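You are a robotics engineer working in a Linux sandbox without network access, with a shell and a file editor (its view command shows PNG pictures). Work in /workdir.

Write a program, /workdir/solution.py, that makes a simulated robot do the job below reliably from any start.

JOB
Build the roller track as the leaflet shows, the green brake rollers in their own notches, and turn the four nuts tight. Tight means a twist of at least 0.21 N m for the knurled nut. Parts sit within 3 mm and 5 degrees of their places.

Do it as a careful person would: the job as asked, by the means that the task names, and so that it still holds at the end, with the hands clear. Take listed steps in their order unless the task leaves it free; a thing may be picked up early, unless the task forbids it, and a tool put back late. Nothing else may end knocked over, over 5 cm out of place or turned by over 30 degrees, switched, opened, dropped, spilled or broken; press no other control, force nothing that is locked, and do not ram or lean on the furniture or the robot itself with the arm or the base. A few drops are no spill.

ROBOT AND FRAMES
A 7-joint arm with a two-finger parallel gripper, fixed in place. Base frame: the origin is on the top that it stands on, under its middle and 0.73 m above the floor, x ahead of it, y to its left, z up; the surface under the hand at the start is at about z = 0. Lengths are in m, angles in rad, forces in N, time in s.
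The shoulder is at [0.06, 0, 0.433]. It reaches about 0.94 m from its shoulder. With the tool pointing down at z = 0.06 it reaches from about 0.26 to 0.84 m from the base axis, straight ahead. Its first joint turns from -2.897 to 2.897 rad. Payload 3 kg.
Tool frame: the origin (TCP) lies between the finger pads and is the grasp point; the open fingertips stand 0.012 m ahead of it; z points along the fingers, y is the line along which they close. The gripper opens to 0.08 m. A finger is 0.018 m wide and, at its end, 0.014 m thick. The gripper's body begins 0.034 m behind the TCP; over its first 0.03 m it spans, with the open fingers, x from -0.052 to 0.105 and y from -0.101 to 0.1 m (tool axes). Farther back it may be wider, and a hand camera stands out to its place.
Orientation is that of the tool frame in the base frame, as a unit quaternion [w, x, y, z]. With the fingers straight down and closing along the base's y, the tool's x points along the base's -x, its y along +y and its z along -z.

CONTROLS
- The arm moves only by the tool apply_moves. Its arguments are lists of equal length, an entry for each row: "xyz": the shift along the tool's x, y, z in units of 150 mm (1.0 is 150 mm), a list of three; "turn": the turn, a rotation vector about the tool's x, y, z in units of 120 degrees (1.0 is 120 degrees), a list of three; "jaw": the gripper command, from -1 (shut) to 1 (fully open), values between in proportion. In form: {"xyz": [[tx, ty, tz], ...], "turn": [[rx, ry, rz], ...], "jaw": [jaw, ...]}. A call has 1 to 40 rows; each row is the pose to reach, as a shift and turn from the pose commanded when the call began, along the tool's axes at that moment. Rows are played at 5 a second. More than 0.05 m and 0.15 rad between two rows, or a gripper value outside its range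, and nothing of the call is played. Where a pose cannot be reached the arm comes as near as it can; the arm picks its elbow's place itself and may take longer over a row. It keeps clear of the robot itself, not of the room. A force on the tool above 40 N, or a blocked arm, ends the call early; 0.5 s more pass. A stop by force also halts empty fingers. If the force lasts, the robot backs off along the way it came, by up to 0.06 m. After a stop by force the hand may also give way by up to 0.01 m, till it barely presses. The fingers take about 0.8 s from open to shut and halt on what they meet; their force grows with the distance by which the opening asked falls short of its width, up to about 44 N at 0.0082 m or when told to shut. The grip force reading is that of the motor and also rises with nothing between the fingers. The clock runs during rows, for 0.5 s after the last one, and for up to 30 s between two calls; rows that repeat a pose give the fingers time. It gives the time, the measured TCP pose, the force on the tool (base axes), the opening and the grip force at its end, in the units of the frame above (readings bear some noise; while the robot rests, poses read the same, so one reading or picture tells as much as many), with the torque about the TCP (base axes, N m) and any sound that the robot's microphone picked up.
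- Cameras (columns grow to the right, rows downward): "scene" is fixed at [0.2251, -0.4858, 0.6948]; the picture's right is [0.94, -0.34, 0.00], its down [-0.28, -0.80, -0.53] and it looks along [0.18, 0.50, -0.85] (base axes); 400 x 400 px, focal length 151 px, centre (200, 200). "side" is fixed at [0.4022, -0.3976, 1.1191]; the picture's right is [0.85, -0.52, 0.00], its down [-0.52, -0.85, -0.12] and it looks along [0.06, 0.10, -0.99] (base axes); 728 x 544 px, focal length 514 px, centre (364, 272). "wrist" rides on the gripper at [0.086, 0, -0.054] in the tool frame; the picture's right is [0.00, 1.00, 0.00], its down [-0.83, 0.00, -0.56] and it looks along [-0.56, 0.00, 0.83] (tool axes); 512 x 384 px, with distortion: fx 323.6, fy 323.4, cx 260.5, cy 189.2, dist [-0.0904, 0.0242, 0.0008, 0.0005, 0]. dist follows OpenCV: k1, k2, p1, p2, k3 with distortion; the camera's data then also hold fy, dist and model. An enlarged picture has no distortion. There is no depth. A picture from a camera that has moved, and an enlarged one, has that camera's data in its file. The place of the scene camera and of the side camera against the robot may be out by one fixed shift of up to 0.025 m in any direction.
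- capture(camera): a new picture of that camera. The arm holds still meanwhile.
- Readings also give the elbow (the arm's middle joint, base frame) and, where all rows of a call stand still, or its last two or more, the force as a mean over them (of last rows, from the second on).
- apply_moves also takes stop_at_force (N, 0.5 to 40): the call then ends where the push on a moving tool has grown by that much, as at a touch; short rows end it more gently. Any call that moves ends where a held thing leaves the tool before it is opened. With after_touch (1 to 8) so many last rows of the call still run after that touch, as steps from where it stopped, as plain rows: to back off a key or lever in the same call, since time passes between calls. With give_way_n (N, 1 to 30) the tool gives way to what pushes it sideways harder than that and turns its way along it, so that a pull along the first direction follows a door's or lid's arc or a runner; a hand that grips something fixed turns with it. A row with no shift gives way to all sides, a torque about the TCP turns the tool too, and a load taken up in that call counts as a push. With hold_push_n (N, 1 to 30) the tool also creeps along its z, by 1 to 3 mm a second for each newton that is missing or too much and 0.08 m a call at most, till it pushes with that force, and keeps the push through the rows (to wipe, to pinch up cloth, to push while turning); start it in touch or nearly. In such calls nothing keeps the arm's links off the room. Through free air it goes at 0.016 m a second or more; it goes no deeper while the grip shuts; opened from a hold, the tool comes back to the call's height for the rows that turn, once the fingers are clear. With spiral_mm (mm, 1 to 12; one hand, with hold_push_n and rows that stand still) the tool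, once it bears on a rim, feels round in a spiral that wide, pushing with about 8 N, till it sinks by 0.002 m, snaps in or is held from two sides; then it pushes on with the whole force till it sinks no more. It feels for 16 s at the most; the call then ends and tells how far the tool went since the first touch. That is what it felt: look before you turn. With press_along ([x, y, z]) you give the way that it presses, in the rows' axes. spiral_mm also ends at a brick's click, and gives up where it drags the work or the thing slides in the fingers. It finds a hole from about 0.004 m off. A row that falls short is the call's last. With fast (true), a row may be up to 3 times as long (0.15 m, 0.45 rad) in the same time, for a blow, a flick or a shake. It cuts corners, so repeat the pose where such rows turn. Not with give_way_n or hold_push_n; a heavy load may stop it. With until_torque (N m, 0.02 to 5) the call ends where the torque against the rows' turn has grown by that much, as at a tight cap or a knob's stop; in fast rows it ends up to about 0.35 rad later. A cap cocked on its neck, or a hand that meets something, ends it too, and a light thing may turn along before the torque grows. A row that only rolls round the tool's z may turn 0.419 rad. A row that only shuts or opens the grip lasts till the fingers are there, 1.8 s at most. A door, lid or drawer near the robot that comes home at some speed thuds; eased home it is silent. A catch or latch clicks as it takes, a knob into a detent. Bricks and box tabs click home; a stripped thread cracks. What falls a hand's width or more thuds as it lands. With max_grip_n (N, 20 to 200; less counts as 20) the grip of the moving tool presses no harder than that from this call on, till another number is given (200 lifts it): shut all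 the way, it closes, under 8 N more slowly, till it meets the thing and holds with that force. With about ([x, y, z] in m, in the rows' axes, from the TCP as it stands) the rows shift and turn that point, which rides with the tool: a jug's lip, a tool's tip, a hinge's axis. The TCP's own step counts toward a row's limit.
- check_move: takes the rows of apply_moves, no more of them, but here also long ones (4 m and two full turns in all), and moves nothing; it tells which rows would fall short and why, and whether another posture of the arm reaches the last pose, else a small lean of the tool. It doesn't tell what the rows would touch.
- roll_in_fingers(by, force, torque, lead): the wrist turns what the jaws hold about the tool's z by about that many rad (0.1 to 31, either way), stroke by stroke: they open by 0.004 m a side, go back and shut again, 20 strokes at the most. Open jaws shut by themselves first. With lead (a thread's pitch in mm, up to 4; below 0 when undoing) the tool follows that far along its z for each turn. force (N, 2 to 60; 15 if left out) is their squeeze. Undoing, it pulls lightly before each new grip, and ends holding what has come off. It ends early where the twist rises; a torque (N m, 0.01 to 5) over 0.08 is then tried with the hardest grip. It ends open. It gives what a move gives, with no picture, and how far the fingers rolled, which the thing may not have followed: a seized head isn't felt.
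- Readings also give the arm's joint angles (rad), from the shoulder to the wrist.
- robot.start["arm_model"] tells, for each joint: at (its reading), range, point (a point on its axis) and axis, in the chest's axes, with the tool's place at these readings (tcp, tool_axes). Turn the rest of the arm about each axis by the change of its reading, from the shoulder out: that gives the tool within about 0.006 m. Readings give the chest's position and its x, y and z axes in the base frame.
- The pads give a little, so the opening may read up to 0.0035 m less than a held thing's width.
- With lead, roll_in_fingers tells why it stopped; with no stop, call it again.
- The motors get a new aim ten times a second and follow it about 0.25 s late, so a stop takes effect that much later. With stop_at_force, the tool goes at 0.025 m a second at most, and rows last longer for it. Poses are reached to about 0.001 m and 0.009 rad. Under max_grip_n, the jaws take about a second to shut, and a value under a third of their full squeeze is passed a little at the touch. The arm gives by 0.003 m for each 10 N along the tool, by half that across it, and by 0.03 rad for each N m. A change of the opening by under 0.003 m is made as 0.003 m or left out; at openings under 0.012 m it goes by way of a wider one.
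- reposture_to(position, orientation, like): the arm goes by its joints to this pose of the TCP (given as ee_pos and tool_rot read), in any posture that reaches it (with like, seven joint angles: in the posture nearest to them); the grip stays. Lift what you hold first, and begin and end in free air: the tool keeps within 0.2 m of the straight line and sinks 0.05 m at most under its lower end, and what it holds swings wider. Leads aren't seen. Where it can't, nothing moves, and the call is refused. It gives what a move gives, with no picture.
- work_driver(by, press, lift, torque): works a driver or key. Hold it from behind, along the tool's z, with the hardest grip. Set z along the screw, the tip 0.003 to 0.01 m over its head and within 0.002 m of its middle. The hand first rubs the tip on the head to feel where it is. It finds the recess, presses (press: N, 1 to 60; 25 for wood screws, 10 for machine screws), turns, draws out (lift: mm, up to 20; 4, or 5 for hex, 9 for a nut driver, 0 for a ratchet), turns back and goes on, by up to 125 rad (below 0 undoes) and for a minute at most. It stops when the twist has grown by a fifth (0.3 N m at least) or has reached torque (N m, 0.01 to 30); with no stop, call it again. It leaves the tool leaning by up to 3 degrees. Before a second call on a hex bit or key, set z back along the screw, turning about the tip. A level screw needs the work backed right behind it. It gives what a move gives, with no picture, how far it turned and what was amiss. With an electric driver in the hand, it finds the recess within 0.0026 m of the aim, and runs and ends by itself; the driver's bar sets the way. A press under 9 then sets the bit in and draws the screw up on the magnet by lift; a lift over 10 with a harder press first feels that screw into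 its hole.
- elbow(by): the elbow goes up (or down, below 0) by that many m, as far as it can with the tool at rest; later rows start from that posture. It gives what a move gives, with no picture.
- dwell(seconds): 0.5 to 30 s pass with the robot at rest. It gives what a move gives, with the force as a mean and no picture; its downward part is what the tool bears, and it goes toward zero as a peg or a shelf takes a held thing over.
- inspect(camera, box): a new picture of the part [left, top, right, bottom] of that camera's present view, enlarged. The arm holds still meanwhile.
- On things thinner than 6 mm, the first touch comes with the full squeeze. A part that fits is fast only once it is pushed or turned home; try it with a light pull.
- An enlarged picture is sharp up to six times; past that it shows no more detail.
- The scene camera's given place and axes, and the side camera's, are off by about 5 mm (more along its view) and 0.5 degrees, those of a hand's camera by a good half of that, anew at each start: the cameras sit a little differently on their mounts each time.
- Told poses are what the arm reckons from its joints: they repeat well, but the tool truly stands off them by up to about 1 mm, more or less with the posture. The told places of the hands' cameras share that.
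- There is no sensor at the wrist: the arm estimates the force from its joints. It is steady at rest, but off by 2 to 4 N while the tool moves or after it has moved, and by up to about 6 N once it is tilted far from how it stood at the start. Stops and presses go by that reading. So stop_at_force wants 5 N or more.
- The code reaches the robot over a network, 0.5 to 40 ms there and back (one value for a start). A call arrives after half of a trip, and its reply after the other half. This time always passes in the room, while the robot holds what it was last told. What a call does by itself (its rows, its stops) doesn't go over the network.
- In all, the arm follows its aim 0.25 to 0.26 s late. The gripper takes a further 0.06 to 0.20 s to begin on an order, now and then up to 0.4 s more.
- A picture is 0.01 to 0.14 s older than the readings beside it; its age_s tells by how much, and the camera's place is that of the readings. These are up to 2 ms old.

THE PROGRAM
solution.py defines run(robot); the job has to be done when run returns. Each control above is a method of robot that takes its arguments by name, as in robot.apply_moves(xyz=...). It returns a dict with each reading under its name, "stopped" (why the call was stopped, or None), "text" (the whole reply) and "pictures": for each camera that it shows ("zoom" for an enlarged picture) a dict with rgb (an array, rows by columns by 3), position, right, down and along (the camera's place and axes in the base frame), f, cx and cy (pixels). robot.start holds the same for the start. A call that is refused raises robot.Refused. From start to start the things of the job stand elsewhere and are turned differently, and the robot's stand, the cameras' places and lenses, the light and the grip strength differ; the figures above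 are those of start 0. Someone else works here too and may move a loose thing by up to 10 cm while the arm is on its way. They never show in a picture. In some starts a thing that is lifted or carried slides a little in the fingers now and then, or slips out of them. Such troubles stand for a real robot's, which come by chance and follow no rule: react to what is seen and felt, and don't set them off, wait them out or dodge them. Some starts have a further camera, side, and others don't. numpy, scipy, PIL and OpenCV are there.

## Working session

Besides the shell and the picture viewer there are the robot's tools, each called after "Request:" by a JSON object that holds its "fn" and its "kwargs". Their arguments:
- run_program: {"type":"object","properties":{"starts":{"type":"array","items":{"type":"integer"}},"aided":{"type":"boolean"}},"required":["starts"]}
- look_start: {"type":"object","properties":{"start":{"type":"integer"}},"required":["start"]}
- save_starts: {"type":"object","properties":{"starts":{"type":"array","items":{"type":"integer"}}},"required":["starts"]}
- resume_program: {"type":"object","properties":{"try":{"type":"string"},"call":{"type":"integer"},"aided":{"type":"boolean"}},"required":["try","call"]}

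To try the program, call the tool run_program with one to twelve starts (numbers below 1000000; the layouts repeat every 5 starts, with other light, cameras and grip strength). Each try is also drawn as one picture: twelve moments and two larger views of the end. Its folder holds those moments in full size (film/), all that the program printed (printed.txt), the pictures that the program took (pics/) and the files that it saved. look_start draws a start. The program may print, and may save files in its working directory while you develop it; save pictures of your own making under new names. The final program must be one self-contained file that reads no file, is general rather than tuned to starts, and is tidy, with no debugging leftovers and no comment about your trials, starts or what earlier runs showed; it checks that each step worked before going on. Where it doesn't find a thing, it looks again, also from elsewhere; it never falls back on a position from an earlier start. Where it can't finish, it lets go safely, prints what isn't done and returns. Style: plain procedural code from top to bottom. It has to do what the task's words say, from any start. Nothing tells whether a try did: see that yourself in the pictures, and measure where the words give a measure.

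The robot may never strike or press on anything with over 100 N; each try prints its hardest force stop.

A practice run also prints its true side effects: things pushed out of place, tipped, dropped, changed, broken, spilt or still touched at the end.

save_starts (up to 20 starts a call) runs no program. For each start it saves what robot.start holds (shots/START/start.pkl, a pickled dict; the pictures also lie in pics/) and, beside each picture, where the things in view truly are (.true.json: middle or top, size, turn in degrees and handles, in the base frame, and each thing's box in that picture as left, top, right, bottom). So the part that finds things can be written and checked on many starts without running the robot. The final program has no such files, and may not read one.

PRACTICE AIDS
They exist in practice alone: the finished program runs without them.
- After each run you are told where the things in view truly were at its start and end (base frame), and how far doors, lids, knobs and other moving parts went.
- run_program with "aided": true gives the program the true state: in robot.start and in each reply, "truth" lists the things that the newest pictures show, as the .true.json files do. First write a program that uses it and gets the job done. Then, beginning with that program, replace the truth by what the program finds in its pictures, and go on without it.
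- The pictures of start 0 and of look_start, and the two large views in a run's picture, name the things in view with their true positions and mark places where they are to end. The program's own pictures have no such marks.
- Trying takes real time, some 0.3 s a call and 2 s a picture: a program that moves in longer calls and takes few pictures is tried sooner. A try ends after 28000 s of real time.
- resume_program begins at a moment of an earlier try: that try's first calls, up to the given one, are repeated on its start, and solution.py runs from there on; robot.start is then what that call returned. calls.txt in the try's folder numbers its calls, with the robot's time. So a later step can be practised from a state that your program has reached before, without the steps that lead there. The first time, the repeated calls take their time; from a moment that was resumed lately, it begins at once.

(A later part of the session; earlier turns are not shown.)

Request:
{"fn": "run_program", "kwargs": {"starts": [68,76,77,78,79,80,81,82,83,84,88,93]}}

```text
start 68: the program ran to its end; ended at 1171 s after 805 calls; force stops 1, the hardest at 40 N; side effects: none; picture: runs/060_start68/film.png
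truly, at the start (base frame, m): steel roller middle [0.213, -0.208, 0.026], turned 0.0 degrees; steel roller middle [0.783, -0.208, 0.026], turned 0.0 degrees; steel roller middle [0.121, -0.208, 0.026], turned 0.0 degrees; green brake roller middle [0.829, -0.208, 0.026], turned 0.0 degrees; steel roller middle [0.737, -0.208, 0.026], turned 0.0 degrees; steel roller middle [0.075, -0.208, 0.026], turned 0.0 degrees; green brake roller middle [0.875, -0.208, 0.026], turned 0.0 degrees; steel roller middle [0.167, -0.208, 0.026], turned 0.0 degrees; end stop middle [-0.045, -0.25, 0.038], turned 0.0 degrees; guide rail middle [0.254, -0.381, 0.009], turned 9.0 degrees; guide rail middle [0.689, -0.389, 0.009], turned 13.0 degrees; knurled nut middle [0.02, -0.406, 0.009], turned -85.0 degrees; knurled nut middle [-0.005, -0.29, 0.009], turned -92.0 degrees; knurled nut middle [0.023, -0.207, 0.009], turned -111.0 degrees; knurled nut middle [0.009, -0.142, 0.009], turned -52.0 degrees
truly, at the end (base frame, m): steel roller middle [0.483, -0.205, 0.036], turned 0.0 degrees; steel roller middle [0.525, -0.205, 0.036], turned 0.0 degrees; steel roller middle [0.357, -0.204, 0.037], turned 0.0 degrees; green brake roller middle [0.568, -0.205, 0.036], turned 0.0 degrees; steel roller middle [0.609, -0.205, 0.036], turned 0.0 degrees; steel roller middle [0.315, -0.205, 0.036], turned 0.0 degrees; green brake roller middle [0.441, -0.204, 0.037], turned 0.0 degrees; steel roller middle [0.399, -0.205, 0.036], turned 0.0 degrees; end stop middle [0.638, -0.206, 0.048], turned 0.0 degrees; guide rail middle [0.474, -0.286, 0.054], turned 0.0 degrees; guide rail middle [0.475, -0.124, 0.054], turned 0.0 degrees; knurled nut middle [0.289, -0.286, 0.071], turned -94.0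 degrees; knurled nut middle [0.289, -0.124, 0.071], turned -56.0 degrees; knurled nut middle [0.661, -0.286, 0.071], turned -142.0 degrees; knurled nut middle [0.661, -0.124, 0.071], turned 23.0 degrees; track leaflet middle [0.399, 0.074, 0.133], turned 8.0 degrees
663 set_down  -> [192.0, -390.2, 8.8, 8.9, -0.2
671 search nut, [192.0, -390.2, 8.8, 8.9, -0.2, -0.1] -> ([191.5, -389.8, 8.6, -0.0, -0
The track is built and its nuts are tight.
clock 1170.5 calls 805 views 81 real 1456 j5 (1.791, 237)

start 76: the program ran to its end; ended at 1416 s after 1014 calls; force stops 0; side effects: none; picture: runs/060_start76/film.png
truly, at the start (base frame, m): steel roller middle [0.213, -0.208, 0.026], turned 0.0 degrees; steel roller middle [0.783, -0.208, 0.026], turned 0.0 degrees; steel roller middle [0.121, -0.208, 0.026], turned 0.0 degrees; green brake roller middle [0.829, -0.208, 0.026], turned 0.0 degrees; steel roller middle [0.737, -0.208, 0.026], turned 0.0 degrees; steel roller middle [0.075, -0.208, 0.026], turned 0.0 degrees; green brake roller middle [0.875, -0.208, 0.026], turned 0.0 degrees; steel roller middle [0.167, -0.208, 0.026], turned 0.0 degrees; end stop middle [-0.045, -0.25, 0.038], turned 0.0 degrees; guide rail middle [0.377, -0.415, 0.009], turned 1.0 degrees; guide rail middle [0.644, -0.357, 0.009], turned 5.0 degrees; knurled nut middle [0.155, -0.348, 0.009], turned -115.0 degrees; knurled nut middle [0.067, -0.37, 0.009], turned -63.0 degrees; knurled nut middle [0.021, -0.286, 0.009], turned -83.0 degrees; knurled nut middle [-0.002, -0.151, 0.009], turned -66.0 degrees; track leaflet middle [0.419, 0.027, 0.133], turned -5.0 degrees
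truly, at the end (base frame, m): steel roller middle [0.483, -0.206, 0.036], turned 0.0 degrees; steel roller middle [0.525, -0.206, 0.037], turned 0.0 degrees; steel roller middle [0.357, -0.206, 0.036], turned 0.0 degrees; green brake roller middle [0.568, -0.205, 0.036], turned 0.0 degrees; steel roller middle [0.61, -0.205, 0.036], turned 0.0 degrees; steel roller middle [0.315, -0.205, 0.036], turned 0.0 degrees; green brake roller middle [0.441, -0.204, 0.036], turned 0.0 degrees; steel roller middle [0.4, -0.205, 0.036], turned 0.0 degrees; end stop middle [0.639, -0.206, 0.048], turned 0.0 degrees; guide rail middle [0.474, -0.286, 0.054], turned 0.0 degrees; guide rail middle [0.476, -0.124, 0.054], turned 0.0 degrees; knurled nut middle [0.289, -0.286, 0.071], turned -117.0 degrees; knurled nut middle [0.289, -0.124, 0.071], turned -69.0 degrees; knurled nut middle [0.661, -0.286, 0.071], turned -65.0 degrees; knurled nut middle [0.661, -0.124, 0.071], turned -163.0 degrees; track leaflet middle [0.419, 0.028, 0.133], turned -5.0 degrees
335 feel_in nut, 0.0858) -> None
672 set_down  -> [380.0, -414.9, 8.0, 1.4, 0.1,
680 search nut, [380.0, -414.9, 8.0, 1.4, 0.1, -0.1]) -> ([380.7, -415.5, 8.9, 157.9, -
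696 feel_in nut, 0.08553) -> None
The track is built and its nuts are tight.
clock 1415.6 calls 1014 views 80 real 1743 j5 (1.761, 231)

start 77: the program ran to its end; ended at 1153 s after 807 calls; force stops 0; side effects: none; picture: runs/060_start77/film.png
truly, at the start (base frame, m): steel roller middle [0.213, -0.208, 0.026], turned 0.0 degrees; steel roller middle [0.783, -0.208, 0.026], turned 0.0 degrees; steel roller middle [0.121, -0.208, 0.026], turned 0.0 degrees; green brake roller middle [0.829, -0.208, 0.026], turned 0.0 degrees; steel roller middle [0.737, -0.208, 0.026], turned 0.0 degrees; steel roller middle [0.075, -0.208, 0.026], turned 0.0 degrees; green brake roller middle [0.875, -0.208, 0.026], turned 0.0 degrees; steel roller middle [0.167, -0.208, 0.026], turned 0.0 degrees; end stop middle [-0.045, -0.25, 0.038], turned 0.0 degrees; guide rail middle [0.256, -0.392, 0.009], turned 13.0 degrees; guide rail middle [0.726, -0.342, 0.009], turned -2.0 degrees; knurled nut middle [0.018, -0.32, 0.009], turned -85.0 degrees; knurled nut middle [0.015, -0.374, 0.009], turned -110.0 degrees; knurled nut middle [0.015, -0.255, 0.009], turned -73.0 degrees; knurled nut middle [0.011, -0.156, 0.009], turned -111.0 degrees; track leaflet middle [0.572, 0.057, 0.133], turned -5.0 degrees
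truly, at the end (base frame, m): steel roller middle [0.484, -0.205, 0.036], turned 0.0 degrees; steel roller middle [0.609, -0.205, 0.036], turned 0.0 degrees; steel roller middle [0.357, -0.207, 0.036], turned 0.0 degrees; green brake roller middle [0.567, -0.204, 0.036], turned 0.0 degrees; steel roller middle [0.526, -0.205, 0.036], turned 0.0 degrees; steel roller middle [0.315, -0.204, 0.036], turned 0.0 degrees; green brake roller middle [0.442, -0.205, 0.036], turned 0.0 degrees; steel roller middle [0.4, -0.204, 0.036], turned 0.0 degrees; end stop middle [0.639, -0.205, 0.048], turned 0.0 degrees; guide rail middle [0.475, -0.287, 0.054], turned 0.0 degrees; guide rail middle [0.474, -0.124, 0.054], turned 0.0 degrees; knurled nut middle [0.289, -0.124, 0.071], turned -101.0 degrees; knurled nut middle [0.289, -0.286, 0.071], turned -121.0 degrees; knurled nut middle [0.661, -0.286, 0.071], turned -75.0 degrees; knurled nut middle [0.661, -0.124, 0.071], turned 156.0 degrees; track leaflet middle [0.572, 0.057, 0.133], turned -5.0 degrees
664 set_down  -> [260.1, -390.7, 8.7, 13.2, 0.2
673 search nut, [260.1, -390.7, 8.7, 13.2, 0.2, -0.1] -> ([261.1, -390.0, 8.2, 67.2, -3
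The track is built and its nuts are tight.
clock 1153.0 calls 807 views 80 real 1402 j5 (1.258, 655)

start 78: the program ran to its end; ended at 1481 s after 912 calls; force stops 1, the hardest at 40 N; side effects: none; picture: runs/060_start78/film.png
truly, at the start (base frame, m): steel roller middle [0.213, -0.208, 0.026], turned 0.0 degrees; steel roller middle [0.783, -0.208, 0.026], turned 0.0 degrees; steel roller middle [0.121, -0.208, 0.026], turned 0.0 degrees; green brake roller middle [0.829, -0.208, 0.026], turned 0.0 degrees; steel roller middle [0.737, -0.208, 0.026], turned 0.0 degrees; steel roller middle [0.075, -0.208, 0.026], turned 0.0 degrees; green brake roller middle [0.875, -0.208, 0.026], turned 0.0 degrees; steel roller middle [0.167, -0.208, 0.026], turned 0.0 degrees; end stop middle [-0.045, -0.25, 0.038], turned 0.0 degrees; guide rail middle [0.254, -0.381, 0.009], turned 9.0 degrees; guide rail middle [0.689, -0.389, 0.009], turned 13.0 degrees; knurled nut middle [0.02, -0.406, 0.009], turned -85.0 degrees; knurled nut middle [-0.005, -0.29, 0.009], turned -92.0 degrees; knurled nut middle [0.023, -0.207, 0.009], turned -111.0 degrees; knurled nut middle [0.009, -0.142, 0.009], turned -52.0 degrees
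truly, at the end (base frame, m): steel roller middle [0.484, -0.204, 0.036], turned 0.0 degrees; steel roller middle [0.524, -0.204, 0.036], turned 0.0 degrees; steel roller middle [0.357, -0.205, 0.036], turned 0.0 degrees; green brake roller middle [0.441, -0.205, 0.036], turned 0.0 degrees; steel roller middle [0.61, -0.205, 0.036], turned 0.0 degrees; steel roller middle [0.315, -0.205, 0.036], turned 0.0 degrees; green brake roller middle [0.567, -0.205, 0.036], turned 0.0 degrees; steel roller middle [0.399, -0.205, 0.036], turned 0.0 degrees; end stop middle [0.639, -0.205, 0.048], turned 0.0 degrees; guide rail middle [0.475, -0.285, 0.054], turned 0.0 degrees; guide rail middle [0.475, -0.124, 0.054], turned 0.0 degrees; knurled nut middle [0.289, -0.286, 0.071], turned -102.0 degrees; knurled nut middle [0.289, -0.124, 0.071], turned -61.0 degrees; knurled nut middle [0.661, -0.286, 0.071], turned -146.0 degrees; knurled nut middle [0.661, -0.124, 0.071], turned 22.0 degrees; track leaflet middle [0.399, 0.074, 0.133], turned 8.0 degrees
51 pick green roller, [828.9, -208.9, 26.2, 89.8,  -> False
59 search green roller, [828.9, -208.9, 26.2, 89.8,  -> ([828.1, -208.6, 26.1, 90.0, -
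59 pick green roller, [828.1, -208.6, 26.1, 90.0,  -> False
67 search green roller, [828.1, -208.6, 26.1, 90.0,  -> ([828.0, -208.6, 25.8, 90.1, -
67 pick green roller, [828.0, -208.6, 25.8, 90.1,  -> False
75 search green roller, [828.0, -208.6, 25.8, 90.1,  -> ([828.1, -208.7, 26.3, 90.1, -
75 pick green roller, [828.1, -208.7, 26.3, 90.1,  -> False
77 pick green roller, [829.0, -209.1, 26.1, 89.8,  -> False
85 search green roller, [829.0, -209.1, 26.1, 89.8,  -> ([828.1, -208.3, 26.0, 90.1, -
85 pick green roller, [828.1, -208.3, 26.0, 90.1,  -> False
93 search green roller, [828.1, -208.3, 26.0, 90.1,  -> ([827.3, -208.3, 26.1, 90.1, -
93 pick green roller, [827.3, -208.3, 26.1, 90.1,  -> False
101 search green roller, [827.3, -208.3, 26.1, 90.1,  -> ([828.1, -208.4, 26.1, 90.1, -
101 pick green roller, [828.1, -208.4, 26.1, 90.1,  -> False
103 pick green roller, [829.4, -209.3, 26.3, 89.8,  -> False
111 search green roller, [829.4, -209.3, 26.3, 89.8,  -> ([828.2, -208.3, 25.5, 90.1, -
111 pick green roller, [828.2, -208.3, 25.5, 90.1,  -> False
119 search green roller, [828.2, -208.3, 25.5, 90.1,  -> ([828.1, -208.5, 26.1, 90.1, -
119 pick green roller, [828.1, -208.5, 26.1, 90.1,  -> False
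127 search green roller, [828.1, -208.5, 26.1, 90.1,  -> ([828.3, -208.4, 25.9, 90.1, -
127 pick green roller, [828.3, -208.4, 25.9, 90.1,  -> False
127 install green roller, [91.8, 0.0, 36.0, 90.0, 0.0, -> False
771 set_down  -> [568.0, -417.1, 8.0, 12.7, -0.
779 search nut, [568.0, -417.1, 8.0, 12.7, -0.1, 0.1] -> ([567.2, -416.8, 8.4, 0.0, 0.1
The track is built and its nuts are tight.
clock 1481.3 calls 912 views 118 real 1921 j5 (1.77, 224)

start 79: the program ran to its end; ended at 1163 s after 788 calls; force stops 1, the hardest at 40 N; side effects: none; picture: runs/060_start79/film.png
truly, at the start (base frame, m): steel roller middle [0.213, -0.208, 0.026], turned 0.0 degrees; steel roller middle [0.783, -0.208, 0.026], turned 0.0 degrees; steel roller middle [0.121, -0.208, 0.026], turned 0.0 degrees; green brake roller middle [0.829, -0.208, 0.026], turned 0.0 degrees; steel roller middle [0.737, -0.208, 0.026], turned 0.0 degrees; steel roller middle [0.075, -0.208, 0.026], turned 0.0 degrees; green brake roller middle [0.875, -0.208, 0.026], turned 0.0 degrees; steel roller middle [0.167, -0.208, 0.026], turned 0.0 degrees; end stop middle [-0.045, -0.25, 0.038], turned 0.0 degrees; guide rail middle [0.321, -0.403, 0.009], turned 2.0 degrees; guide rail middle [0.726, -0.335, 0.009], turned 4.0 degrees; knurled nut middle [0.011, -0.324, 0.009], turned -121.0 degrees; knurled nut middle [0.101, -0.341, 0.009], turned -99.0 degrees; knurled nut middle [0.024, -0.266, 0.009], turned -79.0 degrees; knurled nut middle [0.008, -0.17, 0.009], turned -89.0 degrees; track leaflet middle [0.53, 0.041, 0.133], turned -9.0 degrees
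truly, at the end (base frame, m): steel roller middle [0.483, -0.205, 0.036], turned 0.0 degrees; steel roller middle [0.525, -0.204, 0.036], turned 0.0 degrees; steel roller middle [0.357, -0.205, 0.036], turned 0.0 degrees; green brake roller middle [0.568, -0.206, 0.036], turned 0.0 degrees; steel roller middle [0.609, -0.204, 0.036], turned 0.0 degrees; steel roller middle [0.315, -0.205, 0.036], turned 0.0 degrees; green brake roller middle [0.441, -0.205, 0.036], turned 0.0 degrees; steel roller middle [0.4, -0.204, 0.036], turned 0.0 degrees; end stop middle [0.639, -0.205, 0.048], turned 0.0 degrees; guide rail middle [0.474, -0.286, 0.054], turned 0.0 degrees; guide rail middle [0.475, -0.124, 0.054], turned 0.0 degrees; knurled nut middle [0.289, -0.124, 0.071], turned -137.0 degrees; knurled nut middle [0.289, -0.286, 0.071], turned -103.0 degrees; knurled nut middle [0.661, -0.286, 0.071], turned -53.0 degrees; knurled nut middle [0.661, -0.124, 0.071], turned 162.0 degrees; track leaflet middle [0.53, 0.041, 0.133], turned -9.0 degrees
630 set_down  -> [265.9, -405.1, 9.0, 2.3, 0.3,
638 search nut, [265.9, -405.1, 9.0, 2.3, 0.3, -0.1]) -> ([268.1, -405.6, 8.4, 0.0, 0.7
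643 pick nut, [268.1, -405.6, 8.4, 0.0, 0.7, 1.4],  -> False
652 search nut, [268.1, -405.6, 8.4, 0.0, 0.7, 1.4]) -> ([251.9, -324.9, 8.7, 38.6, -0
The track is built and its nuts are tight.
clock 1163.5 calls 788 views 84 real 1434 j5 (1.765, 209)

start 80: the program ran to its end; ended at 1309 s after 903 calls; force stops 0; side effects: none; picture: runs/060_start80/film.png
truly, at the start (base frame, m): steel roller middle [0.213, -0.208, 0.026], turned 0.0 degrees; steel roller middle [0.783, -0.208, 0.026], turned 0.0 degrees; steel roller middle [0.121, -0.208, 0.026], turned 0.0 degrees; green brake roller middle [0.829, -0.208, 0.026], turned 0.0 degrees; steel roller middle [0.737, -0.208, 0.026], turned 0.0 degrees; steel roller middle [0.075, -0.208, 0.026], turned 0.0 degrees; green brake roller middle [0.875, -0.208, 0.026], turned 0.0 degrees; steel roller middle [0.167, -0.208, 0.026], turned 0.0 degrees; end stop middle [-0.045, -0.25, 0.038], turned 0.0 degrees; guide rail middle [0.331, -0.405, 0.009], turned 6.0 degrees; guide rail middle [0.637, -0.343, 0.009], turned -1.0 degrees; knurled nut middle [-0.02, -0.379, 0.009], turned -91.0 degrees; knurled nut middle [0.08, -0.354, 0.009], turned -57.0 degrees; knurled nut middle [0.024, -0.289, 0.009], turned -117.0 degrees; knurled nut middle [0.006, -0.226, 0.009], turned -89.0 degrees; track leaflet middle [0.439, 0.022, 0.133], turned -1.0 degrees
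truly, at the end (base frame, m): steel roller middle [0.483, -0.204, 0.037], turned 0.0 degrees; steel roller middle [0.609, -0.204, 0.036], turned 0.0 degrees; steel roller middle [0.399, -0.206, 0.037], turned 0.0 degrees; green brake roller middle [0.567, -0.206, 0.036], turned 0.0 degrees; steel roller middle [0.315, -0.206, 0.036], turned 0.0 degrees; steel roller middle [0.357, -0.205, 0.036], turned 0.0 degrees; green brake roller middle [0.442, -0.205, 0.036], turned 0.0 degrees; steel roller middle [0.525, -0.205, 0.036], turned 0.0 degrees; end stop middle [0.639, -0.206, 0.048], turned 0.0 degrees; guide rail middle [0.475, -0.286, 0.054], turned 0.0 degrees; guide rail middle [0.476, -0.125, 0.054], turned 0.0 degrees; knurled nut middle [0.661, -0.124, 0.071], turned -93.0 degrees; knurled nut middle [0.289, -0.124, 0.071], turned -65.0 degrees; knurled nut middle [0.289, -0.286, 0.071], turned -99.0 degrees; knurled nut middle [0.661, -0.286, 0.071], turned -59.0 degrees; track leaflet middle [0.439, 0.022, 0.133], turned -1.0 degrees
263 search steel roller, [475.1, -204.4, 0.0, -0.0, 0 -> ([736.9, -207.7, 25.4, 89.9, -
769 search nut, [475.1, -204.4, 0.0, -0.0, 0.0, 0.0]) -> ([-19.6, -379.0, 10.4, 133.2, 
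The track is built and its nuts are tight.
clock 1309.0 calls 903 views 93 real 1604 j5 (1.794, 218)

start 81: the program ran to its end; ended at 1594 s after 4613 calls; force stops 0; side effects: none; picture: runs/060_start81/film.png
truly, at the start (base frame, m): steel roller middle [0.213, -0.208, 0.026], turned 0.0 degrees; steel roller middle [0.783, -0.208, 0.026], turned 0.0 degrees; steel roller middle [0.121, -0.208, 0.026], turned 0.0 degrees; green brake roller middle [0.829, -0.208, 0.026], turned 0.0 degrees; steel roller middle [0.737, -0.208, 0.026], turned 0.0 degrees; steel roller middle [0.075, -0.208, 0.026], turned 0.0 degrees; green brake roller middle [0.875, -0.208, 0.026], turned 0.0 degrees; steel roller middle [0.167, -0.208, 0.026], turned 0.0 degrees; end stop middle [-0.045, -0.25, 0.038], turned 0.0 degrees; guide rail middle [0.377, -0.415, 0.009], turned 1.0 degrees; guide rail middle [0.644, -0.357, 0.009], turned 5.0 degrees; knurled nut middle [0.155, -0.348, 0.009], turned -115.0 degrees; knurled nut middle [0.067, -0.37, 0.009], turned -63.0 degrees; knurled nut middle [0.021, -0.286, 0.009], turned -83.0 degrees; knurled nut middle [-0.002, -0.151, 0.009], turned -66.0 degrees; track leaflet middle [0.419, 0.027, 0.133], turned -5.0 degrees
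truly, at the end (base frame, m): steel roller middle [0.609, -0.203, 0.036], turned 0.0 degrees; steel roller middle [0.315, -0.206, 0.036], turned 0.0 degrees; steel roller middle [0.484, -0.205, 0.036], turned 0.0 degrees; green brake roller middle [0.568, -0.203, 0.036], turned 0.0 degrees; steel roller middle [0.357, -0.207, 0.037], turned 0.0 degrees; steel roller middle [0.398, -0.205, 0.037], turned 0.0 degrees; green brake roller middle [0.441, -0.205, 0.036], turned -180.0 degrees; steel roller middle [0.526, -0.205, 0.036], turned 0.0 degrees; end stop middle [0.639, -0.204, 0.048], turned 0.0 degrees; guide rail middle [0.475, -0.287, 0.054], turned 0.0 degrees; guide rail middle [0.474, -0.124, 0.054], turned 0.0 degrees; knurled nut middle [0.289, -0.286, 0.071], turned -128.0 degrees; knurled nut middle [0.289, -0.124, 0.071], turned -73.0 degrees; knurled nut middle [0.661, -0.286, 0.071], turned -77.0 degrees; knurled nut middle [0.661, -0.124, 0.071], turned -173.0 degrees; track leaflet middle [0.419, 0.028, 0.133], turned -5.0 degrees
43 feel_in steel roller, 0.03579) -> None
68 feel_in green roller, 0.04033) -> None
417 pick green roller, [875.0, -206.7, 25.5, 90.1,  -> False
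425 search green roller, [875.0, -206.7, 25.5, 90.1,  -> ([875.3, -207.7, 24.4, 90.5, -
729 pick green roller, [875.3, -207.7, 24.4, 90.5,  -> False
737 search green roller, [875.3, -207.7, 24.4, 90.5,  -> ([875.1, -207.9, 24.8, 90.5, -
1041 pick green roller, [875.1, -207.9, 24.8, 90.5,  -> False
1049 search green roller, [875.1, -207.9, 24.8, 90.5,  -> ([875.1, -208.1, 25.2, 90.4, -
1353 pick green roller, [875.1, -208.1, 25.2, 90.4,  -> False
1659 pick green roller, [874.7, -207.0, 25.4, 90.1,  -> False
1667 search green roller, [874.7, -207.0, 25.4, 90.1,  -> ([875.2, -207.9, 24.9, 90.5, -
1971 pick green roller, [875.2, -207.9, 24.9, 90.5,  -> False
1979 search green roller, [875.2, -207.9, 24.9, 90.5,  -> ([874.9, -208.1, 25.4, 90.3, -
2283 pick green roller, [874.9, -208.1, 25.4, 90.3,  -> False
2291 search green roller, [874.9, -208.1, 25.4, 90.3,  -> ([875.1, -208.0, 25.1, 90.5, -
2595 pick green roller, [875.1, -208.0, 25.1, 90.5,  -> False
2901 pick green roller, [875.0, -206.6, 25.3, 90.0,  -> False
2909 search green roller, [875.0, -206.6, 25.3, 90.0,  -> ([875.3, -208.0, 24.5, 90.5, -
3213 pick green roller, [875.3, -208.0, 24.5, 90.5,  -> False
3221 search green roller, [875.3, -208.0, 24.5, 90.5,  -> ([875.0, -207.9, 25.1, 90.4, -
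3525 pick green roller, [875.0, -207.9, 25.1, 90.4,  -> False
3533 search green roller, [875.0, -207.9, 25.1, 90.4,  -> ([874.9, -208.4, 25.6, 90.4, -
3837 pick green roller, [874.9, -208.4, 25.6, 90.4,  -> False
3837 install green roller, [-33.8, 0.0, 36.0, 90.0, 0.0 -> False
3982 DROP green roller [0.8643, -0.2091, 0.0595]
3984 pick green roller, [875.1, -207.1, 25.4, 90.1,  -> False
3993 search green roller, [875.1, -207.1, 25.4, 90.1,  -> ([876.1, -207.8, 23.5, 90.7, -
4471 set_down  -> [379.9, -414.8, 8.5, 1.7, -0.1
4479 search nut, [379.9, -414.8, 8.5, 1.7, -0.1, 0.0]) -> ([380.4, -414.3, 8.7, 10.4, -0
The track is built and its nuts are tight.
clock 1593.9 calls 4613 views 124 real 4871 j5 (1.847, 101)

start 82: the program ran to its end; ended at 1168 s after 821 calls; force stops 0; side effects: none; picture: runs/060_start82/film.png
truly, at the start (base frame, m): steel roller middle [0.213, -0.208, 0.026], turned 0.0 degrees; steel roller middle [0.783, -0.208, 0.026], turned 0.0 degrees; steel roller middle [0.121, -0.208, 0.026], turned 0.0 degrees; green brake roller middle [0.829, -0.208, 0.026], turned 0.0 degrees; steel roller middle [0.737, -0.208, 0.026], turned 0.0 degrees; steel roller middle [0.075, -0.208, 0.026], turned 0.0 degrees; green brake roller middle [0.875, -0.208, 0.026], turned 0.0 degrees; steel roller middle [0.167, -0.208, 0.026], turned 0.0 degrees; end stop middle [-0.045, -0.25, 0.038], turned 0.0 degrees; guide rail middle [0.256, -0.392, 0.009], turned 13.0 degrees; guide rail middle [0.726, -0.342, 0.009], turned -2.0 degrees; knurled nut middle [0.018, -0.32, 0.009], turned -85.0 degrees; knurled nut middle [0.015, -0.374, 0.009], turned -110.0 degrees; knurled nut middle [0.015, -0.255, 0.009], turned -73.0 degrees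; knurled nut middle [0.011, -0.156, 0.009], turned -111.0 degrees
truly, at the end (base frame, m): steel roller middle [0.483, -0.204, 0.036], turned 0.0 degrees; steel roller middle [0.526, -0.203, 0.036], turned 0.0 degrees; steel roller middle [0.357, -0.206, 0.037], turned 0.0 degrees; green brake roller middle [0.567, -0.207, 0.036], turned 0.0 degrees; steel roller middle [0.61, -0.204, 0.036], turned 0.0 degrees; steel roller middle [0.316, -0.205, 0.036], turned 0.0 degrees; green brake roller middle [0.441, -0.205, 0.037], turned 0.0 degrees; steel roller middle [0.399, -0.203, 0.036], turned 0.0 degrees; end stop middle [0.639, -0.204, 0.048], turned 0.0 degrees; guide rail middle [0.474, -0.286, 0.054], turned 0.0 degrees; guide rail middle [0.474, -0.124, 0.054], turned 0.0 degrees; knurled nut middle [0.289, -0.124, 0.071], turned -103.0 degrees; knurled nut middle [0.289, -0.286, 0.071], turned -122.0 degrees; knurled nut middle [0.661, -0.286, 0.071], turned -62.0 degrees; knurled nut middle [0.661, -0.124, 0.071], turned 166.0 degrees; track leaflet middle [0.572, 0.057, 0.133], turned -5.0 degrees
665 set_down  -> [264.6, -389.4, 8.8, 13.3, 0.1
674 search nut, [264.6, -389.4, 8.8, 13.3, 0.1, -0.2] -> ([264.8, -389.0, 8.9, 167.0, -
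679 pick nut, [264.8, -389.0, 8.9, 167.0, -0.5, -2. -> False
687 search nut, [264.8, -389.0, 8.9, 167.0, -0.5, -2. -> ([334.6, -457.7, 9.3, 14.8, -0
The track is built and its nuts are tight.
clock 1168.5 calls 821 views 84 real 1444 j5 (1.77, 232)

start 83: the program ran to its end; ended at 1376 s after 907 calls; force stops 1, the hardest at 40 N; side effects: none; picture: runs/060_start83/film.png
truly, at the start (base frame, m): steel roller middle [0.213, -0.208, 0.026], turned 0.0 degrees; steel roller middle [0.783, -0.208, 0.026], turned 0.0 degrees; steel roller middle [0.121, -0.208, 0.026], turned 0.0 degrees; green brake roller middle [0.829, -0.208, 0.026], turned 0.0 degrees; steel roller middle [0.737, -0.208, 0.026], turned 0.0 degrees; steel roller middle [0.075, -0.208, 0.026], turned 0.0 degrees; green brake roller middle [0.875, -0.208, 0.026], turned 0.0 degrees; steel roller middle [0.167, -0.208, 0.026], turned 0.0 degrees; end stop middle [-0.045, -0.25, 0.038], turned 0.0 degrees; guide rail middle [0.254, -0.381, 0.009], turned 9.0 degrees; guide rail middle [0.689, -0.389, 0.009], turned 13.0 degrees; knurled nut middle [0.02, -0.406, 0.009], turned -85.0 degrees; knurled nut middle [-0.005, -0.29, 0.009], turned -92.0 degrees; knurled nut middle [0.023, -0.207, 0.009], turned -111.0 degrees; knurled nut middle [0.009, -0.142, 0.009], turned -52.0 degrees; track leaflet middle [0.399, 0.074, 0.133], turned 8.0 degrees
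truly, at the end (base frame, m): steel roller middle [0.483, -0.206, 0.036], turned 0.0 degrees; steel roller middle [0.526, -0.205, 0.036], turned 0.0 degrees; steel roller middle [0.357, -0.205, 0.037], turned -180.0 degrees; green brake roller middle [0.567, -0.205, 0.036], turned 0.0 degrees; steel roller middle [0.609, -0.204, 0.036], turned 0.0 degrees; steel roller middle [0.315, -0.205, 0.036], turned 0.0 degrees; green brake roller middle [0.441, -0.205, 0.037], turned 0.0 degrees; steel roller middle [0.4, -0.204, 0.036], turned 0.0 degrees; end stop middle [0.639, -0.205, 0.048], turned 0.0 degrees; guide rail middle [0.475, -0.286, 0.054], turned 0.0 degrees; guide rail middle [0.475, -0.125, 0.054], turned 0.0 degrees; knurled nut middle [0.289, -0.286, 0.071], turned -103.0 degrees; knurled nut middle [0.289, -0.124, 0.071], turned -113.0 degrees; knurled nut middle [0.661, -0.286, 0.071], turned -146.0 degrees; knurled nut middle [0.661, -0.124, 0.071], turned 32.0 degrees; track leaflet middle [0.399, 0.074, 0.133], turned 8.0 degrees
217 DROP steel roller [0.1823, -0.2225, 0.1126]
217 insert [-117.5, 0.0, 36.0, 90.0, 0.0, 0.0]) -> False
227 search steel roller, [181.0, -222.4, 108.5, 89.7, -> ([119.0, -230.6, 32.5, 94.7, 1
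255 DROP steel roller [0.1095, -0.2477, 0.1119]
255 insert [-159.4, 0.0, 36.0, 90.0, 0.0, 0.0]) -> False
264 search steel roller, [109.5, -247.4, 107.7, 89.8, -> ([77.1, -241.0, 33.7, 90.0, 12
444 DROP nut [-0.0045, -0.2896, 0.0558]
444 insert [-186.0, 81.0, 78.0, 0.0, 0.0, 0.0]) -> False
454 search nut, [-3.9, -289.4, 48.7, 14.9, 0.0, 0.1]) -> ([41.5, -245.3, 8.7, -89.9, -1
464 DROP nut [0.0371, -0.2621, 0.0486]
466 pick nut, [41.5, -245.3, 8.7, -89.9, -1.8, 179. -> False
475 search nut, [41.5, -245.3, 8.7, -89.9, -1.8, 179. -> ([47.1, -247.9, 12.1, -78.4, -
492 set_down  -> [255.1, -442.2, 18.2, -170.0, 
500 search nut, [255.1, -442.2, 18.2, -170.0, -86.9,  -> ([259.0, -442.0, 13.6, 4.6, 89
514 set_down  -> [255.9, -442.0, 11.0, 8.7, -15
522 search nut, [255.9, -442.0, 11.0, 8.7, -15.0, -0. -> ([257.8, -441.5, 9.0, 89.7, -2
765 set_down  -> [567.1, -416.5, 8.7, 12.6, -0.
773 search nut, [567.1, -416.5, 8.7, 12.6, -0.2, 0.1] -> ([565.9, -416.7, 9.0, 79.7, -2
The track is built and its nuts are tight.
clock 1376.2 calls 907 views 108 real 1730 j5 (1.082, 754)

start 84: the program ran to its end; ended at 1360 s after 968 calls; force stops 0; side effects: none; picture: runs/060_start84/film.png
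truly, at the start (base frame, m): steel roller middle [0.213, -0.208, 0.026], turned 0.0 degrees; steel roller middle [0.783, -0.208, 0.026], turned 0.0 degrees; steel roller middle [0.121, -0.208, 0.026], turned 0.0 degrees; green brake roller middle [0.829, -0.208, 0.026], turned 0.0 degrees; steel roller middle [0.737, -0.208, 0.026], turned 0.0 degrees; steel roller middle [0.075, -0.208, 0.026], turned 0.0 degrees; green brake roller middle [0.875, -0.208, 0.026], turned 0.0 degrees; steel roller middle [0.167, -0.208, 0.026], turned 0.0 degrees; end stop middle [-0.045, -0.25, 0.038], turned 0.0 degrees; guide rail middle [0.321, -0.403, 0.009], turned 2.0 degrees; guide rail middle [0.726, -0.335, 0.009], turned 4.0 degrees; knurled nut middle [0.011, -0.324, 0.009], turned -121.0 degrees; knurled nut middle [0.101, -0.341, 0.009], turned -99.0 degrees; knurled nut middle [0.024, -0.266, 0.009], turned -79.0 degrees; knurled nut middle [0.008, -0.17, 0.009], turned -89.0 degrees
truly, at the end (base frame, m): steel roller middle [0.484, -0.205, 0.036], turned 0.0 degrees; steel roller middle [0.609, -0.206, 0.036], turned 0.0 degrees; steel roller middle [0.358, -0.205, 0.036], turned 0.0 degrees; green brake roller middle [0.567, -0.204, 0.037], turned 0.0 degrees; steel roller middle [0.525, -0.204, 0.037], turned 0.0 degrees; steel roller middle [0.315, -0.205, 0.036], turned 0.0 degrees; green brake roller middle [0.441, -0.206, 0.036], turned 0.0 degrees; steel roller middle [0.4, -0.205, 0.036], turned 0.0 degrees; end stop middle [0.639, -0.206, 0.048], turned 0.0 degrees; guide rail middle [0.475, -0.286, 0.054], turned 0.0 degrees; guide rail middle [0.476, -0.124, 0.054], turned 0.0 degrees; knurled nut middle [0.289, -0.124, 0.071], turned -135.0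 degrees; knurled nut middle [0.289, -0.286, 0.071], turned -108.0 degrees; knurled nut middle [0.661, -0.286, 0.071], turned -93.0 degrees; knurled nut middle [0.661, -0.124, 0.071], turned -172.0 degrees; track leaflet middle [0.53, 0.041, 0.133], turned -9.0 degrees
70 DROP green roller [0.8254, -0.209, 0.0676]
70 insert [91.8, 0.0, 36.0, 90.0, 0.0, 0.0]) -> False
79 search green roller, [825.9, -209.2, 63.6, 90.0,  -> ([829.5, -209.4, 26.5, 90.3, -
577 pick nut, [24.4, -266.2, 8.7, 34.8, 0.0, 0.0],  -> False
586 search nut, [24.4, -266.2, 8.7, 34.8, 0.0, 0.0]) -> ([45.9, -341.0, 9.0, -0.0, 0.3
740 set_down  -> [384.2, -399.9, 8.7, 2.6, -0.1
748 search nut, [384.2, -399.9, 8.7, 2.6, -0.1, 0.2]) -> ([383.7, -400.0, 9.0, 121.5, -
The track is built and its nuts are tight.
clock 1360.4 calls 968 views 94 real 1671 j5 (1.796, 259)

start 88: the program ran to its end; ended at 1171 s after 799 calls; force stops 2, the hardest at 40 N; side effects: none; picture: runs/060_start88/film.png
truly, at the start (base frame, m): steel roller middle [0.213, -0.208, 0.026], turned 0.0 degrees; steel roller middle [0.783, -0.208, 0.026], turned 0.0 degrees; steel roller middle [0.121, -0.208, 0.026], turned 0.0 degrees; green brake roller middle [0.829, -0.208, 0.026], turned 0.0 degrees; steel roller middle [0.737, -0.208, 0.026], turned 0.0 degrees; steel roller middle [0.075, -0.208, 0.026], turned 0.0 degrees; green brake roller middle [0.875, -0.208, 0.026], turned 0.0 degrees; steel roller middle [0.167, -0.208, 0.026], turned 0.0 degrees; end stop middle [-0.045, -0.25, 0.038], turned 0.0 degrees; guide rail middle [0.254, -0.381, 0.009], turned 9.0 degrees; guide rail middle [0.689, -0.389, 0.009], turned 13.0 degrees; knurled nut middle [0.02, -0.406, 0.009], turned -85.0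 degrees; knurled nut middle [-0.005, -0.29, 0.009], turned -92.0 degrees; knurled nut middle [0.023, -0.207, 0.009], turned -111.0 degrees; knurled nut middle [0.009, -0.142, 0.009], turned -52.0 degrees
truly, at the end (base frame, m): steel roller middle [0.483, -0.205, 0.036], turned 0.0 degrees; steel roller middle [0.609, -0.204, 0.037], turned 0.0 degrees; steel roller middle [0.358, -0.204, 0.036], turned 0.0 degrees; green brake roller middle [0.568, -0.205, 0.036], turned 0.0 degrees; steel roller middle [0.526, -0.205, 0.036], turned 0.0 degrees; steel roller middle [0.315, -0.205, 0.036], turned 0.0 degrees; green brake roller middle [0.441, -0.205, 0.037], turned 0.0 degrees; steel roller middle [0.4, -0.205, 0.036], turned 0.0 degrees; end stop middle [0.639, -0.205, 0.048], turned 0.0 degrees; guide rail middle [0.475, -0.287, 0.054], turned 0.0 degrees; guide rail middle [0.476, -0.124, 0.054], turned 0.0 degrees; knurled nut middle [0.289, -0.286, 0.071], turned -100.0 degrees; knurled nut middle [0.289, -0.124, 0.071], turned -60.0 degrees; knurled nut middle [0.661, -0.286, 0.071], turned -152.0 degrees; knurled nut middle [0.661, -0.124, 0.071], turned 28.0 degrees; track leaflet middle [0.399, 0.074, 0.133], turned 8.0 degrees
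322 feel_in rail, 0.06227) -> None
656 set_down  -> [568.0, -417.0, 7.9, 12.9, -0.
664 search nut, [568.0, -417.0, 7.9, 12.9, -0.1, 0.1] -> ([567.4, -417.0, 8.9, 83.8, -2
The track is built and its nuts are tight.
clock 1171.3 calls 799 views 80 real 1485 j5 (1.107, 394)

start 93: the program ran to its end; ended at 1322 s after 899 calls; force stops 0; side effects: none; picture: runs/060_start93/film.png
truly, at the start (base frame, m): steel roller middle [0.213, -0.208, 0.026], turned 0.0 degrees; steel roller middle [0.783, -0.208, 0.026], turned 0.0 degrees; steel roller middle [0.121, -0.208, 0.026], turned 0.0 degrees; green brake roller middle [0.829, -0.208, 0.026], turned 0.0 degrees; steel roller middle [0.737, -0.208, 0.026], turned 0.0 degrees; steel roller middle [0.075, -0.208, 0.026], turned 0.0 degrees; green brake roller middle [0.875, -0.208, 0.026], turned 0.0 degrees; steel roller middle [0.167, -0.208, 0.026], turned 0.0 degrees; end stop middle [-0.045, -0.25, 0.038], turned 0.0 degrees; guide rail middle [0.254, -0.381, 0.009], turned 9.0 degrees; guide rail middle [0.689, -0.389, 0.009], turned 13.0 degrees; knurled nut middle [0.02, -0.406, 0.009], turned -85.0 degrees; knurled nut middle [-0.005, -0.29, 0.009], turned -92.0 degrees; knurled nut middle [0.023, -0.207, 0.009], turned -111.0 degrees; knurled nut middle [0.009, -0.142, 0.009], turned -52.0 degrees; track leaflet middle [0.399, 0.074, 0.133], turned 8.0 degrees
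truly, at the end (base frame, m): steel roller middle [0.484, -0.204, 0.036], turned 0.0 degrees; steel roller middle [0.525, -0.204, 0.036], turned 0.0 degrees; steel roller middle [0.357, -0.206, 0.037], turned 0.0 degrees; green brake roller middle [0.567, -0.205, 0.036], turned 0.0 degrees; steel roller middle [0.609, -0.205, 0.036], turned 0.0 degrees; steel roller middle [0.315, -0.205, 0.036], turned 0.0 degrees; green brake roller middle [0.442, -0.204, 0.036], turned 0.0 degrees; steel roller middle [0.399, -0.205, 0.037], turned 0.0 degrees; end stop middle [0.639, -0.205, 0.048], turned 0.0 degrees; guide rail middle [0.474, -0.286, 0.054], turned 0.0 degrees; guide rail middle [0.475, -0.124, 0.054], turned 0.0 degrees; knurled nut middle [0.289, -0.286, 0.071], turned -96.0 degrees; knurled nut middle [0.289, -0.124, 0.071], turned -50.0 degrees; knurled nut middle [0.661, -0.286, 0.071], turned -145.0 degrees; knurled nut middle [0.661, -0.124, 0.071], turned 44.0 degrees; track leaflet middle [0.399, 0.074, 0.133], turned 8.0 degrees
297 DROP rail [0.4484, -0.2991, 0.1121]
297 insert [0.0, -81.0, 54.0, 0.0, 0.0, 0.0]) -> False
306 search rail, [448.4, -299.2, 103.1, 0.8, 0.2, -0. -> ([400.9, -364.6, 9.4, 2.8, -0.
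755 set_down  -> [189.6, -391.3, 12.4, 8.9, -0.
763 search nut, [189.6, -391.3, 12.4, 8.9, -0.3, -0.1 -> ([188.7, -390.2, 7.9, 102.1, -
The track is built and its nuts are tight.
clock 1322.2 calls 899 views 85 real 1649 j5 (1.787, 215)
```

```bash
cd /workdir; for s in 78 80 81; do echo == $s; grep -E "stock|calibrate" runs/060_start$s/log.txt | head -12 | cut -c1-420; done; ./lg 060_start78 48 52 200 | head; grep -E "install \(|<- locate" runs/060_start81/log.txt | head -22 | cut -c1-130
```

```text
== 78
[  12   17.3]   <- calibrate ([474.8, -204.8, 0.0, -0.0, 0.0, 0.0], 0.9357)
[  12   17.3]   <- calibrate ([474.7, -204.8, 0.0, 179.9, 0.0, 0.0], 0.7891)
[  12   17.3]   <- calibrate ([474.8, -204.8, 0.0, -0.0, 0.0, 0.0], 0.9352)
[  18   23.9]   stock (view10, (steel roller, green roller, end stop, rail, nut)) steel [853, -212, 24, 90]; steel [734, -209, 25, 91]; steel [783, -203, 24, 90]; green [830, -208, 26, 90]; rail [689, -389, 9, 13]
[  21   30.3]   stock (view11, (steel roller, green roller, end stop, rail, nut)) steel [853, -212, 24, 90]; steel [734, -209, 25, 91]; steel [783, -203, 24, 90]; green [830, -208, 26, 90]; rail [689, -389, 9, 13]; rail [253, -381, 9, 9]
[  24   37.3]   stock (view12, (steel roller, green roller, end stop, rail, nut)) steel [853, -212, 24, 90]; steel [734, -209, 25, 91]; steel [783, -203, 24, 90]; green [830, -208, 26, 90]; rail [689, -389, 9, 13]; rail [253, -381, 9, 9]; steel [166, -206, 25, 90]; steel [73, -206, 25, 90]; steel [120, -206, 25, 90]; steel [213, -206, 26, 90]; end s [-46, -249, 38, 90]; nut [-5, -290, 9, 155]; nut [22, -205, 9, 116];
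[  27   42.6]   stock (view13, (steel roller, green roller, end stop, rail, nut)) steel [853, -212, 24, 90]; steel [734, -209, 25, 91]; steel [783, -203, 24, 90]; green [830, -208, 26, 90]; rail [689, -389, 9, 13]; rail [253, -381, 9, 9]; steel [166, -206, 25, 90]; steel [213, -206, 26, 90]; steel [121, -207, 26, 90]; steel [75, -207, 26, 90]; end s [-45, -249, 38, 90]; nut [-4, -290, 9, 90]; nut [23, -206, 9, 88]; n
[  29   49.8]    stock (view14, (steel roller)) steel [853, -212, 24, 90]; steel [166, -206, 25, 90]; steel [213, -206, 26, 90]; steel [121, -207, 26, 90]; steel [75, -207, 26, 90]; steel [783, -209, 26, 90]; steel [736, -209, 26, 90]
[  51   78.1]    stock (view18, (green roller)) green [874, -209, 27, 90]; green [829, -209, 26, 90]
[  77  163.7]    stock (view31, (green roller)) green [874, -209, 27, 90]; green [829, -209, 26, 90]
[ 103  249.8]    stock (view44, (green roller)) green [875, -209, 27, 90]; green [829, -209, 26, 90]
[ 129  340.2]    stock (view57, (steel roller)) steel [853, -212, 24, 90]; steel [166, -206, 25, 90]; steel [213, -206, 26, 90]; steel [121, -207, 26, 90]; steel [75, -207, 26, 90]; steel [782, -207, 24, 90]
== 80
[  12   17.2]   <- calibrate ([475.1, -204.4, 0.0, -0.0, 0.0, 0.0], 0.9108)
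[  12   17.2]   <- calibrate ([475.1, -204.5, 0.0, 180.0, 0.0, 0.0], 0.7616)
[  12   17.2]   <- calibrate ([475.1, -204.4, 0.0, -0.0, 0.0, 0.0], 0.9119)
[  18   24.1]   stock (view10, (steel roller, green roller, end stop, rail, nut)) green [876, -208, 26, 90]; green [830, -206, 25, 90]; rail [422, -339, 9, -1]
[  20   28.6]   stock (view11, (steel roller, green roller, end stop, rail, nut)) green [876, -208, 26, 90]; green [830, -206, 25, 90]; rail [422, -339, 9, -1]
[  23   34.7]   stock (view12, (steel roller, green roller, end stop, rail, nut)) green [876, -208, 26, 90]; green [830, -206, 25, 90]; rail [422, -339, 9, -1]; steel [75, -207, 26, 90]; steel [120, -206, 24, 90]; end s [-45, -249, 38, 90]; nut [7, -225, 9, 138]; nut [25, -289, 9, 117]
[  26   39.7]   stock (view13, (steel roller, green roller, end stop, rail, nut)) green [876, -208, 26, 90]; green [830, -206, 25, 90]; rail [422, -339, 9, -1]; steel [75, -207, 26, 90]; steel [120, -206, 24, 90]; end s [-45, -249, 38, 90]; nut [-20, -378, 9, 138]; nut [7, -226, 9, 90]; nut [24, -289, 9, 90]
[  28   47.4]   stock (view14, (steel roller, green roller)) steel [75, -207, 26, 90]; steel [120, -206, 24, 90]; steel [783, -205, 23, 90]; green [876, -206, 25, 90]; green [829, -206, 25, 90]
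[  30   49.8]   stock (view15, (steel roller, green roller)) steel [75, -207, 26, 90]; steel [120, -206, 24, 90]; steel [783, -207, 24, 90]; green [829, -208, 26, 90]; green [875, -208, 26, 90]
[  32   56.0]   stock (view16, (steel roller, green roller)) steel [783, -207, 24, 90]; green [829, -208, 26, 90]; green [875, -208, 26, 90]; steel [121, -206, 24, 90]; steel [75, -208, 27, 90]
[  34   59.4]   stock (view17, (steel roller, green roller)) steel [783, -207, 24, 90]; green [829, -208, 26, 90]; green [875, -208, 26, 90]; steel [75, -208, 27, 90]; steel [167, -206, 24, 90]; steel [121, -208, 26, 90]
[  36   65.9]    stock (view18, (steel roller)) steel [75, -208, 27, 90]; steel [167, -206, 24, 90]; steel [121, -208, 26, 90]; steel [783, -208, 25, 90]
== 81
[  11   15.9]   <- calibrate ([474.5, -205.6, 0.0, 0.0, 0.0, 0.0], 0.9269)
[  11   15.9]   <- calibrate ([474.5, -205.7, 0.0, -180.0, 0.0, 0.0], 0.7747)
[  11   15.9]   <- calibrate ([474.5, -205.6, 0.0, 0.0, 0.0, 0.0], 0.9269)
[  18   22.6]   stock (view11, (steel roller, green roller, end stop, rail, nut)) steel [783, -208, 25, 90]; green [875, -210, 26, 90]; green [828, -209, 26, 90]; rail [644, -358, 9, 5]
[  20   26.8]   stock (view12, (steel roller, green roller, end stop, rail, nut)) steel [783, -208, 25, 90]; green [875, -210, 26, 90]; green [828, -209, 26, 90]; rail [644, -358, 9, 5]; rail [376, -415, 9, 1]; nut [153, -349, 9, 7]
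[  23   32.7]   stock (view13, (steel roller, green roller, end stop, rail, nut)) steel [783, -208, 25, 90]; green [875, -210, 26, 90]; green [828, -209, 26, 90]; rail [644, -358, 9, 5]; rail [376, -415, 9, 1]; steel [166, -207, 25, 90]; steel [120, -207, 25, 90]; steel [74, -208, 25, 90]; steel [213, -206, 25, 90]; end s [-46, -250, 38, 90]; nut [20, -286, 9, 140]; nut [154, -348, 9, 137]; nut [66, -370, 9, 141]
[  25   36.9]   stock (view14, (steel roller, green roller, end stop, rail, nut)) steel [783, -208, 25, 90]; green [875, -210, 26, 90]; green [828, -209, 26, 90]; rail [644, -358, 9, 5]; rail [376, -415, 9, 1]; steel [166, -207, 25, 90]; steel [213, -206, 25, 90]; steel [74, -208, 26, 90]; steel [121, -208, 26, 90]; end s [-46, -249, 38, 90]; nut [-3, -151, 9, 90]; nut [67, -369, 9, 82]; nut [154, -348, 9, 42]; nut [
[  27   44.5]   stock (view15, (steel roller, green roller)) steel [166, -207, 25, 90]; steel [213, -206, 25, 90]; steel [74, -208, 26, 90]; steel [121, -208, 26, 90]; steel [781, -206, 21, 90]; steel [736, -207, 21, 90]; green [875, -207, 25, 90]; green [829, -207, 25, 90]
[  29   50.7]    stock (view16, (steel roller)) steel [74, -208, 26, 90]; steel [121, -208, 26, 90]; steel [781, -206, 21, 90]; steel [736, -207, 21, 90]; steel [213, -209, 27, 90]; steel [166, -209, 26, 90]
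[  49   94.6]    stock (view20, (green roller)) green [875, -208, 26, 90]; green [829, -209, 26, 90]
[  74  139.8]    stock (view24, (steel roller)) steel [74, -208, 26, 90]; steel [781, -206, 21, 90]; steel [736, -207, 21, 90]; steel [120, -209, 26, 90]; steel [166, -209, 26, 90]
[  93  167.5]    stock (view28, (steel roller)) steel [781, -206, 21, 90]; steel [736, -207, 21, 90]; steel [74, -210, 27, 90]; steel [120, -209, 26, 90]
[ 48 75.5] . apply 1 [608.5,-205.5,71.2,90.1,-0.2,-0.0] w 0.08 F [0.1,-1.0,-1.1] M -0.11 G 0.1
[ 48 75.5] sits_right (,steel roller,[133.7,0.0,36.0,90.0,0.0,0.0])
[ 49 75.5] view 17 wrist
[ 49 75.5] fit ((view17),steel roller,[608.5,-204.9,36.0,90.0,0.0,0.0]) -> ([608.9,-205.7,34.3,89.6,-2.7,0.0],0.8395)
[ 49 75.5] <- sits_right True
[ 49 75.5] <- install True
[ 49 75.5] install (,green roller,[91.8,0.0,36.0,90.0,0.0,0.0])
[ 49 75.5] locate (,green roller,[830.2,-208.3,26.3,89.9,-0.1,0.0])
[ 50 78.1] . apply 10 [812.0,-229.9,151.6,90.1,-0.1,0.1] w 0.08 F [-0.2,1.3,0.5] M -0.06 G 0.0 q [-0.4,1.2,0.2,0.9,-0.3,1.1,-1.8] 
[ 51 78.1] view 18 wrist
[  27   44.5]  install (, steel roller, [133.7, 0.0, 36.0, 90.0, 0.0, 0.0])
[  29   50.7]   <- locate ([212.6, -209.0, 26.8, 89.9, -0.6, 0.0], (view16))
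[  47   92.0]  install (, green roller, [91.8, 0.0, 36.0, 90.0, 0.0, 0.0])
[  49   94.6]   <- locate ([828.7, -209.2, 26.0, 90.0, -0.4, -0.0], (view20))
[  72  136.3]  install (, steel roller, [50.0, 0.0, 36.0, 90.0, 0.0, 0.0])
[  74  139.8]   <- locate ([165.8, -208.9, 26.0, 90.1, -0.3, -0.0], (view24))
[  91  164.1]  install (, steel roller, [8.1, 0.0, 36.0, 90.0, 0.0, 0.0])
[  93  167.5]   <- locate ([119.9, -209.3, 26.3, 90.2, -0.5, -0.0], (view28))
[ 111  192.9]  install (, green roller, [-33.8, 0.0, 36.0, 90.0, 0.0, 0.0])
[ 113  196.2]   <- locate ([875.0, -206.7, 25.5, 90.1, -0.1, -0.0], (view32))
[1355  315.3]   <- locate ([874.7, -207.0, 25.4, 90.1, -0.2, -0.0], (view45))
[2597  444.1]   <- locate ([875.0, -206.6, 25.3, 90.0, -0.1, -0.0], (view58))
[3837  555.0]  install (, steel roller, [-75.6, 0.0, 36.0, 90.0, 0.0, 0.0])
[3839  558.4]   <- locate ([74.1, -209.6, 26.6, 90.1, -0.1, -0.0], (view71))
[3855  581.7]  install (, steel roller, [-117.5, 0.0, 36.0, 90.0, 0.0, 0.0])
[3857  585.1]   <- locate ([736.1, -208.3, 24.8, 89.8, -0.8, 0.0], (view75))
[3876  610.5]  install (, steel roller, [-159.4, 0.0, 36.0, 90.0, 0.0, 0.0])
[3878  614.4]   <- locate ([782.3, -208.4, 25.9, 90.0, -0.9, -0.0], (view79))
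[3899  642.4]  install (, green roller, [-33.8, 0.0, 36.0, 90.0, 0.0, 0.0])
[3901  646.6]   <- locate ([875.1, -207.1, 25.4, 90.1, -0.1, -0.0], (view83))
[4081  704.8]  install (, end stop, [163.7, 0.0, 49.0, 90.0, 0.0, 0.0])
[4083  708.5]   <- locate ([-46.1, -249.7, 37.7, 90.1, -0.0, 0.4], (view92))
```

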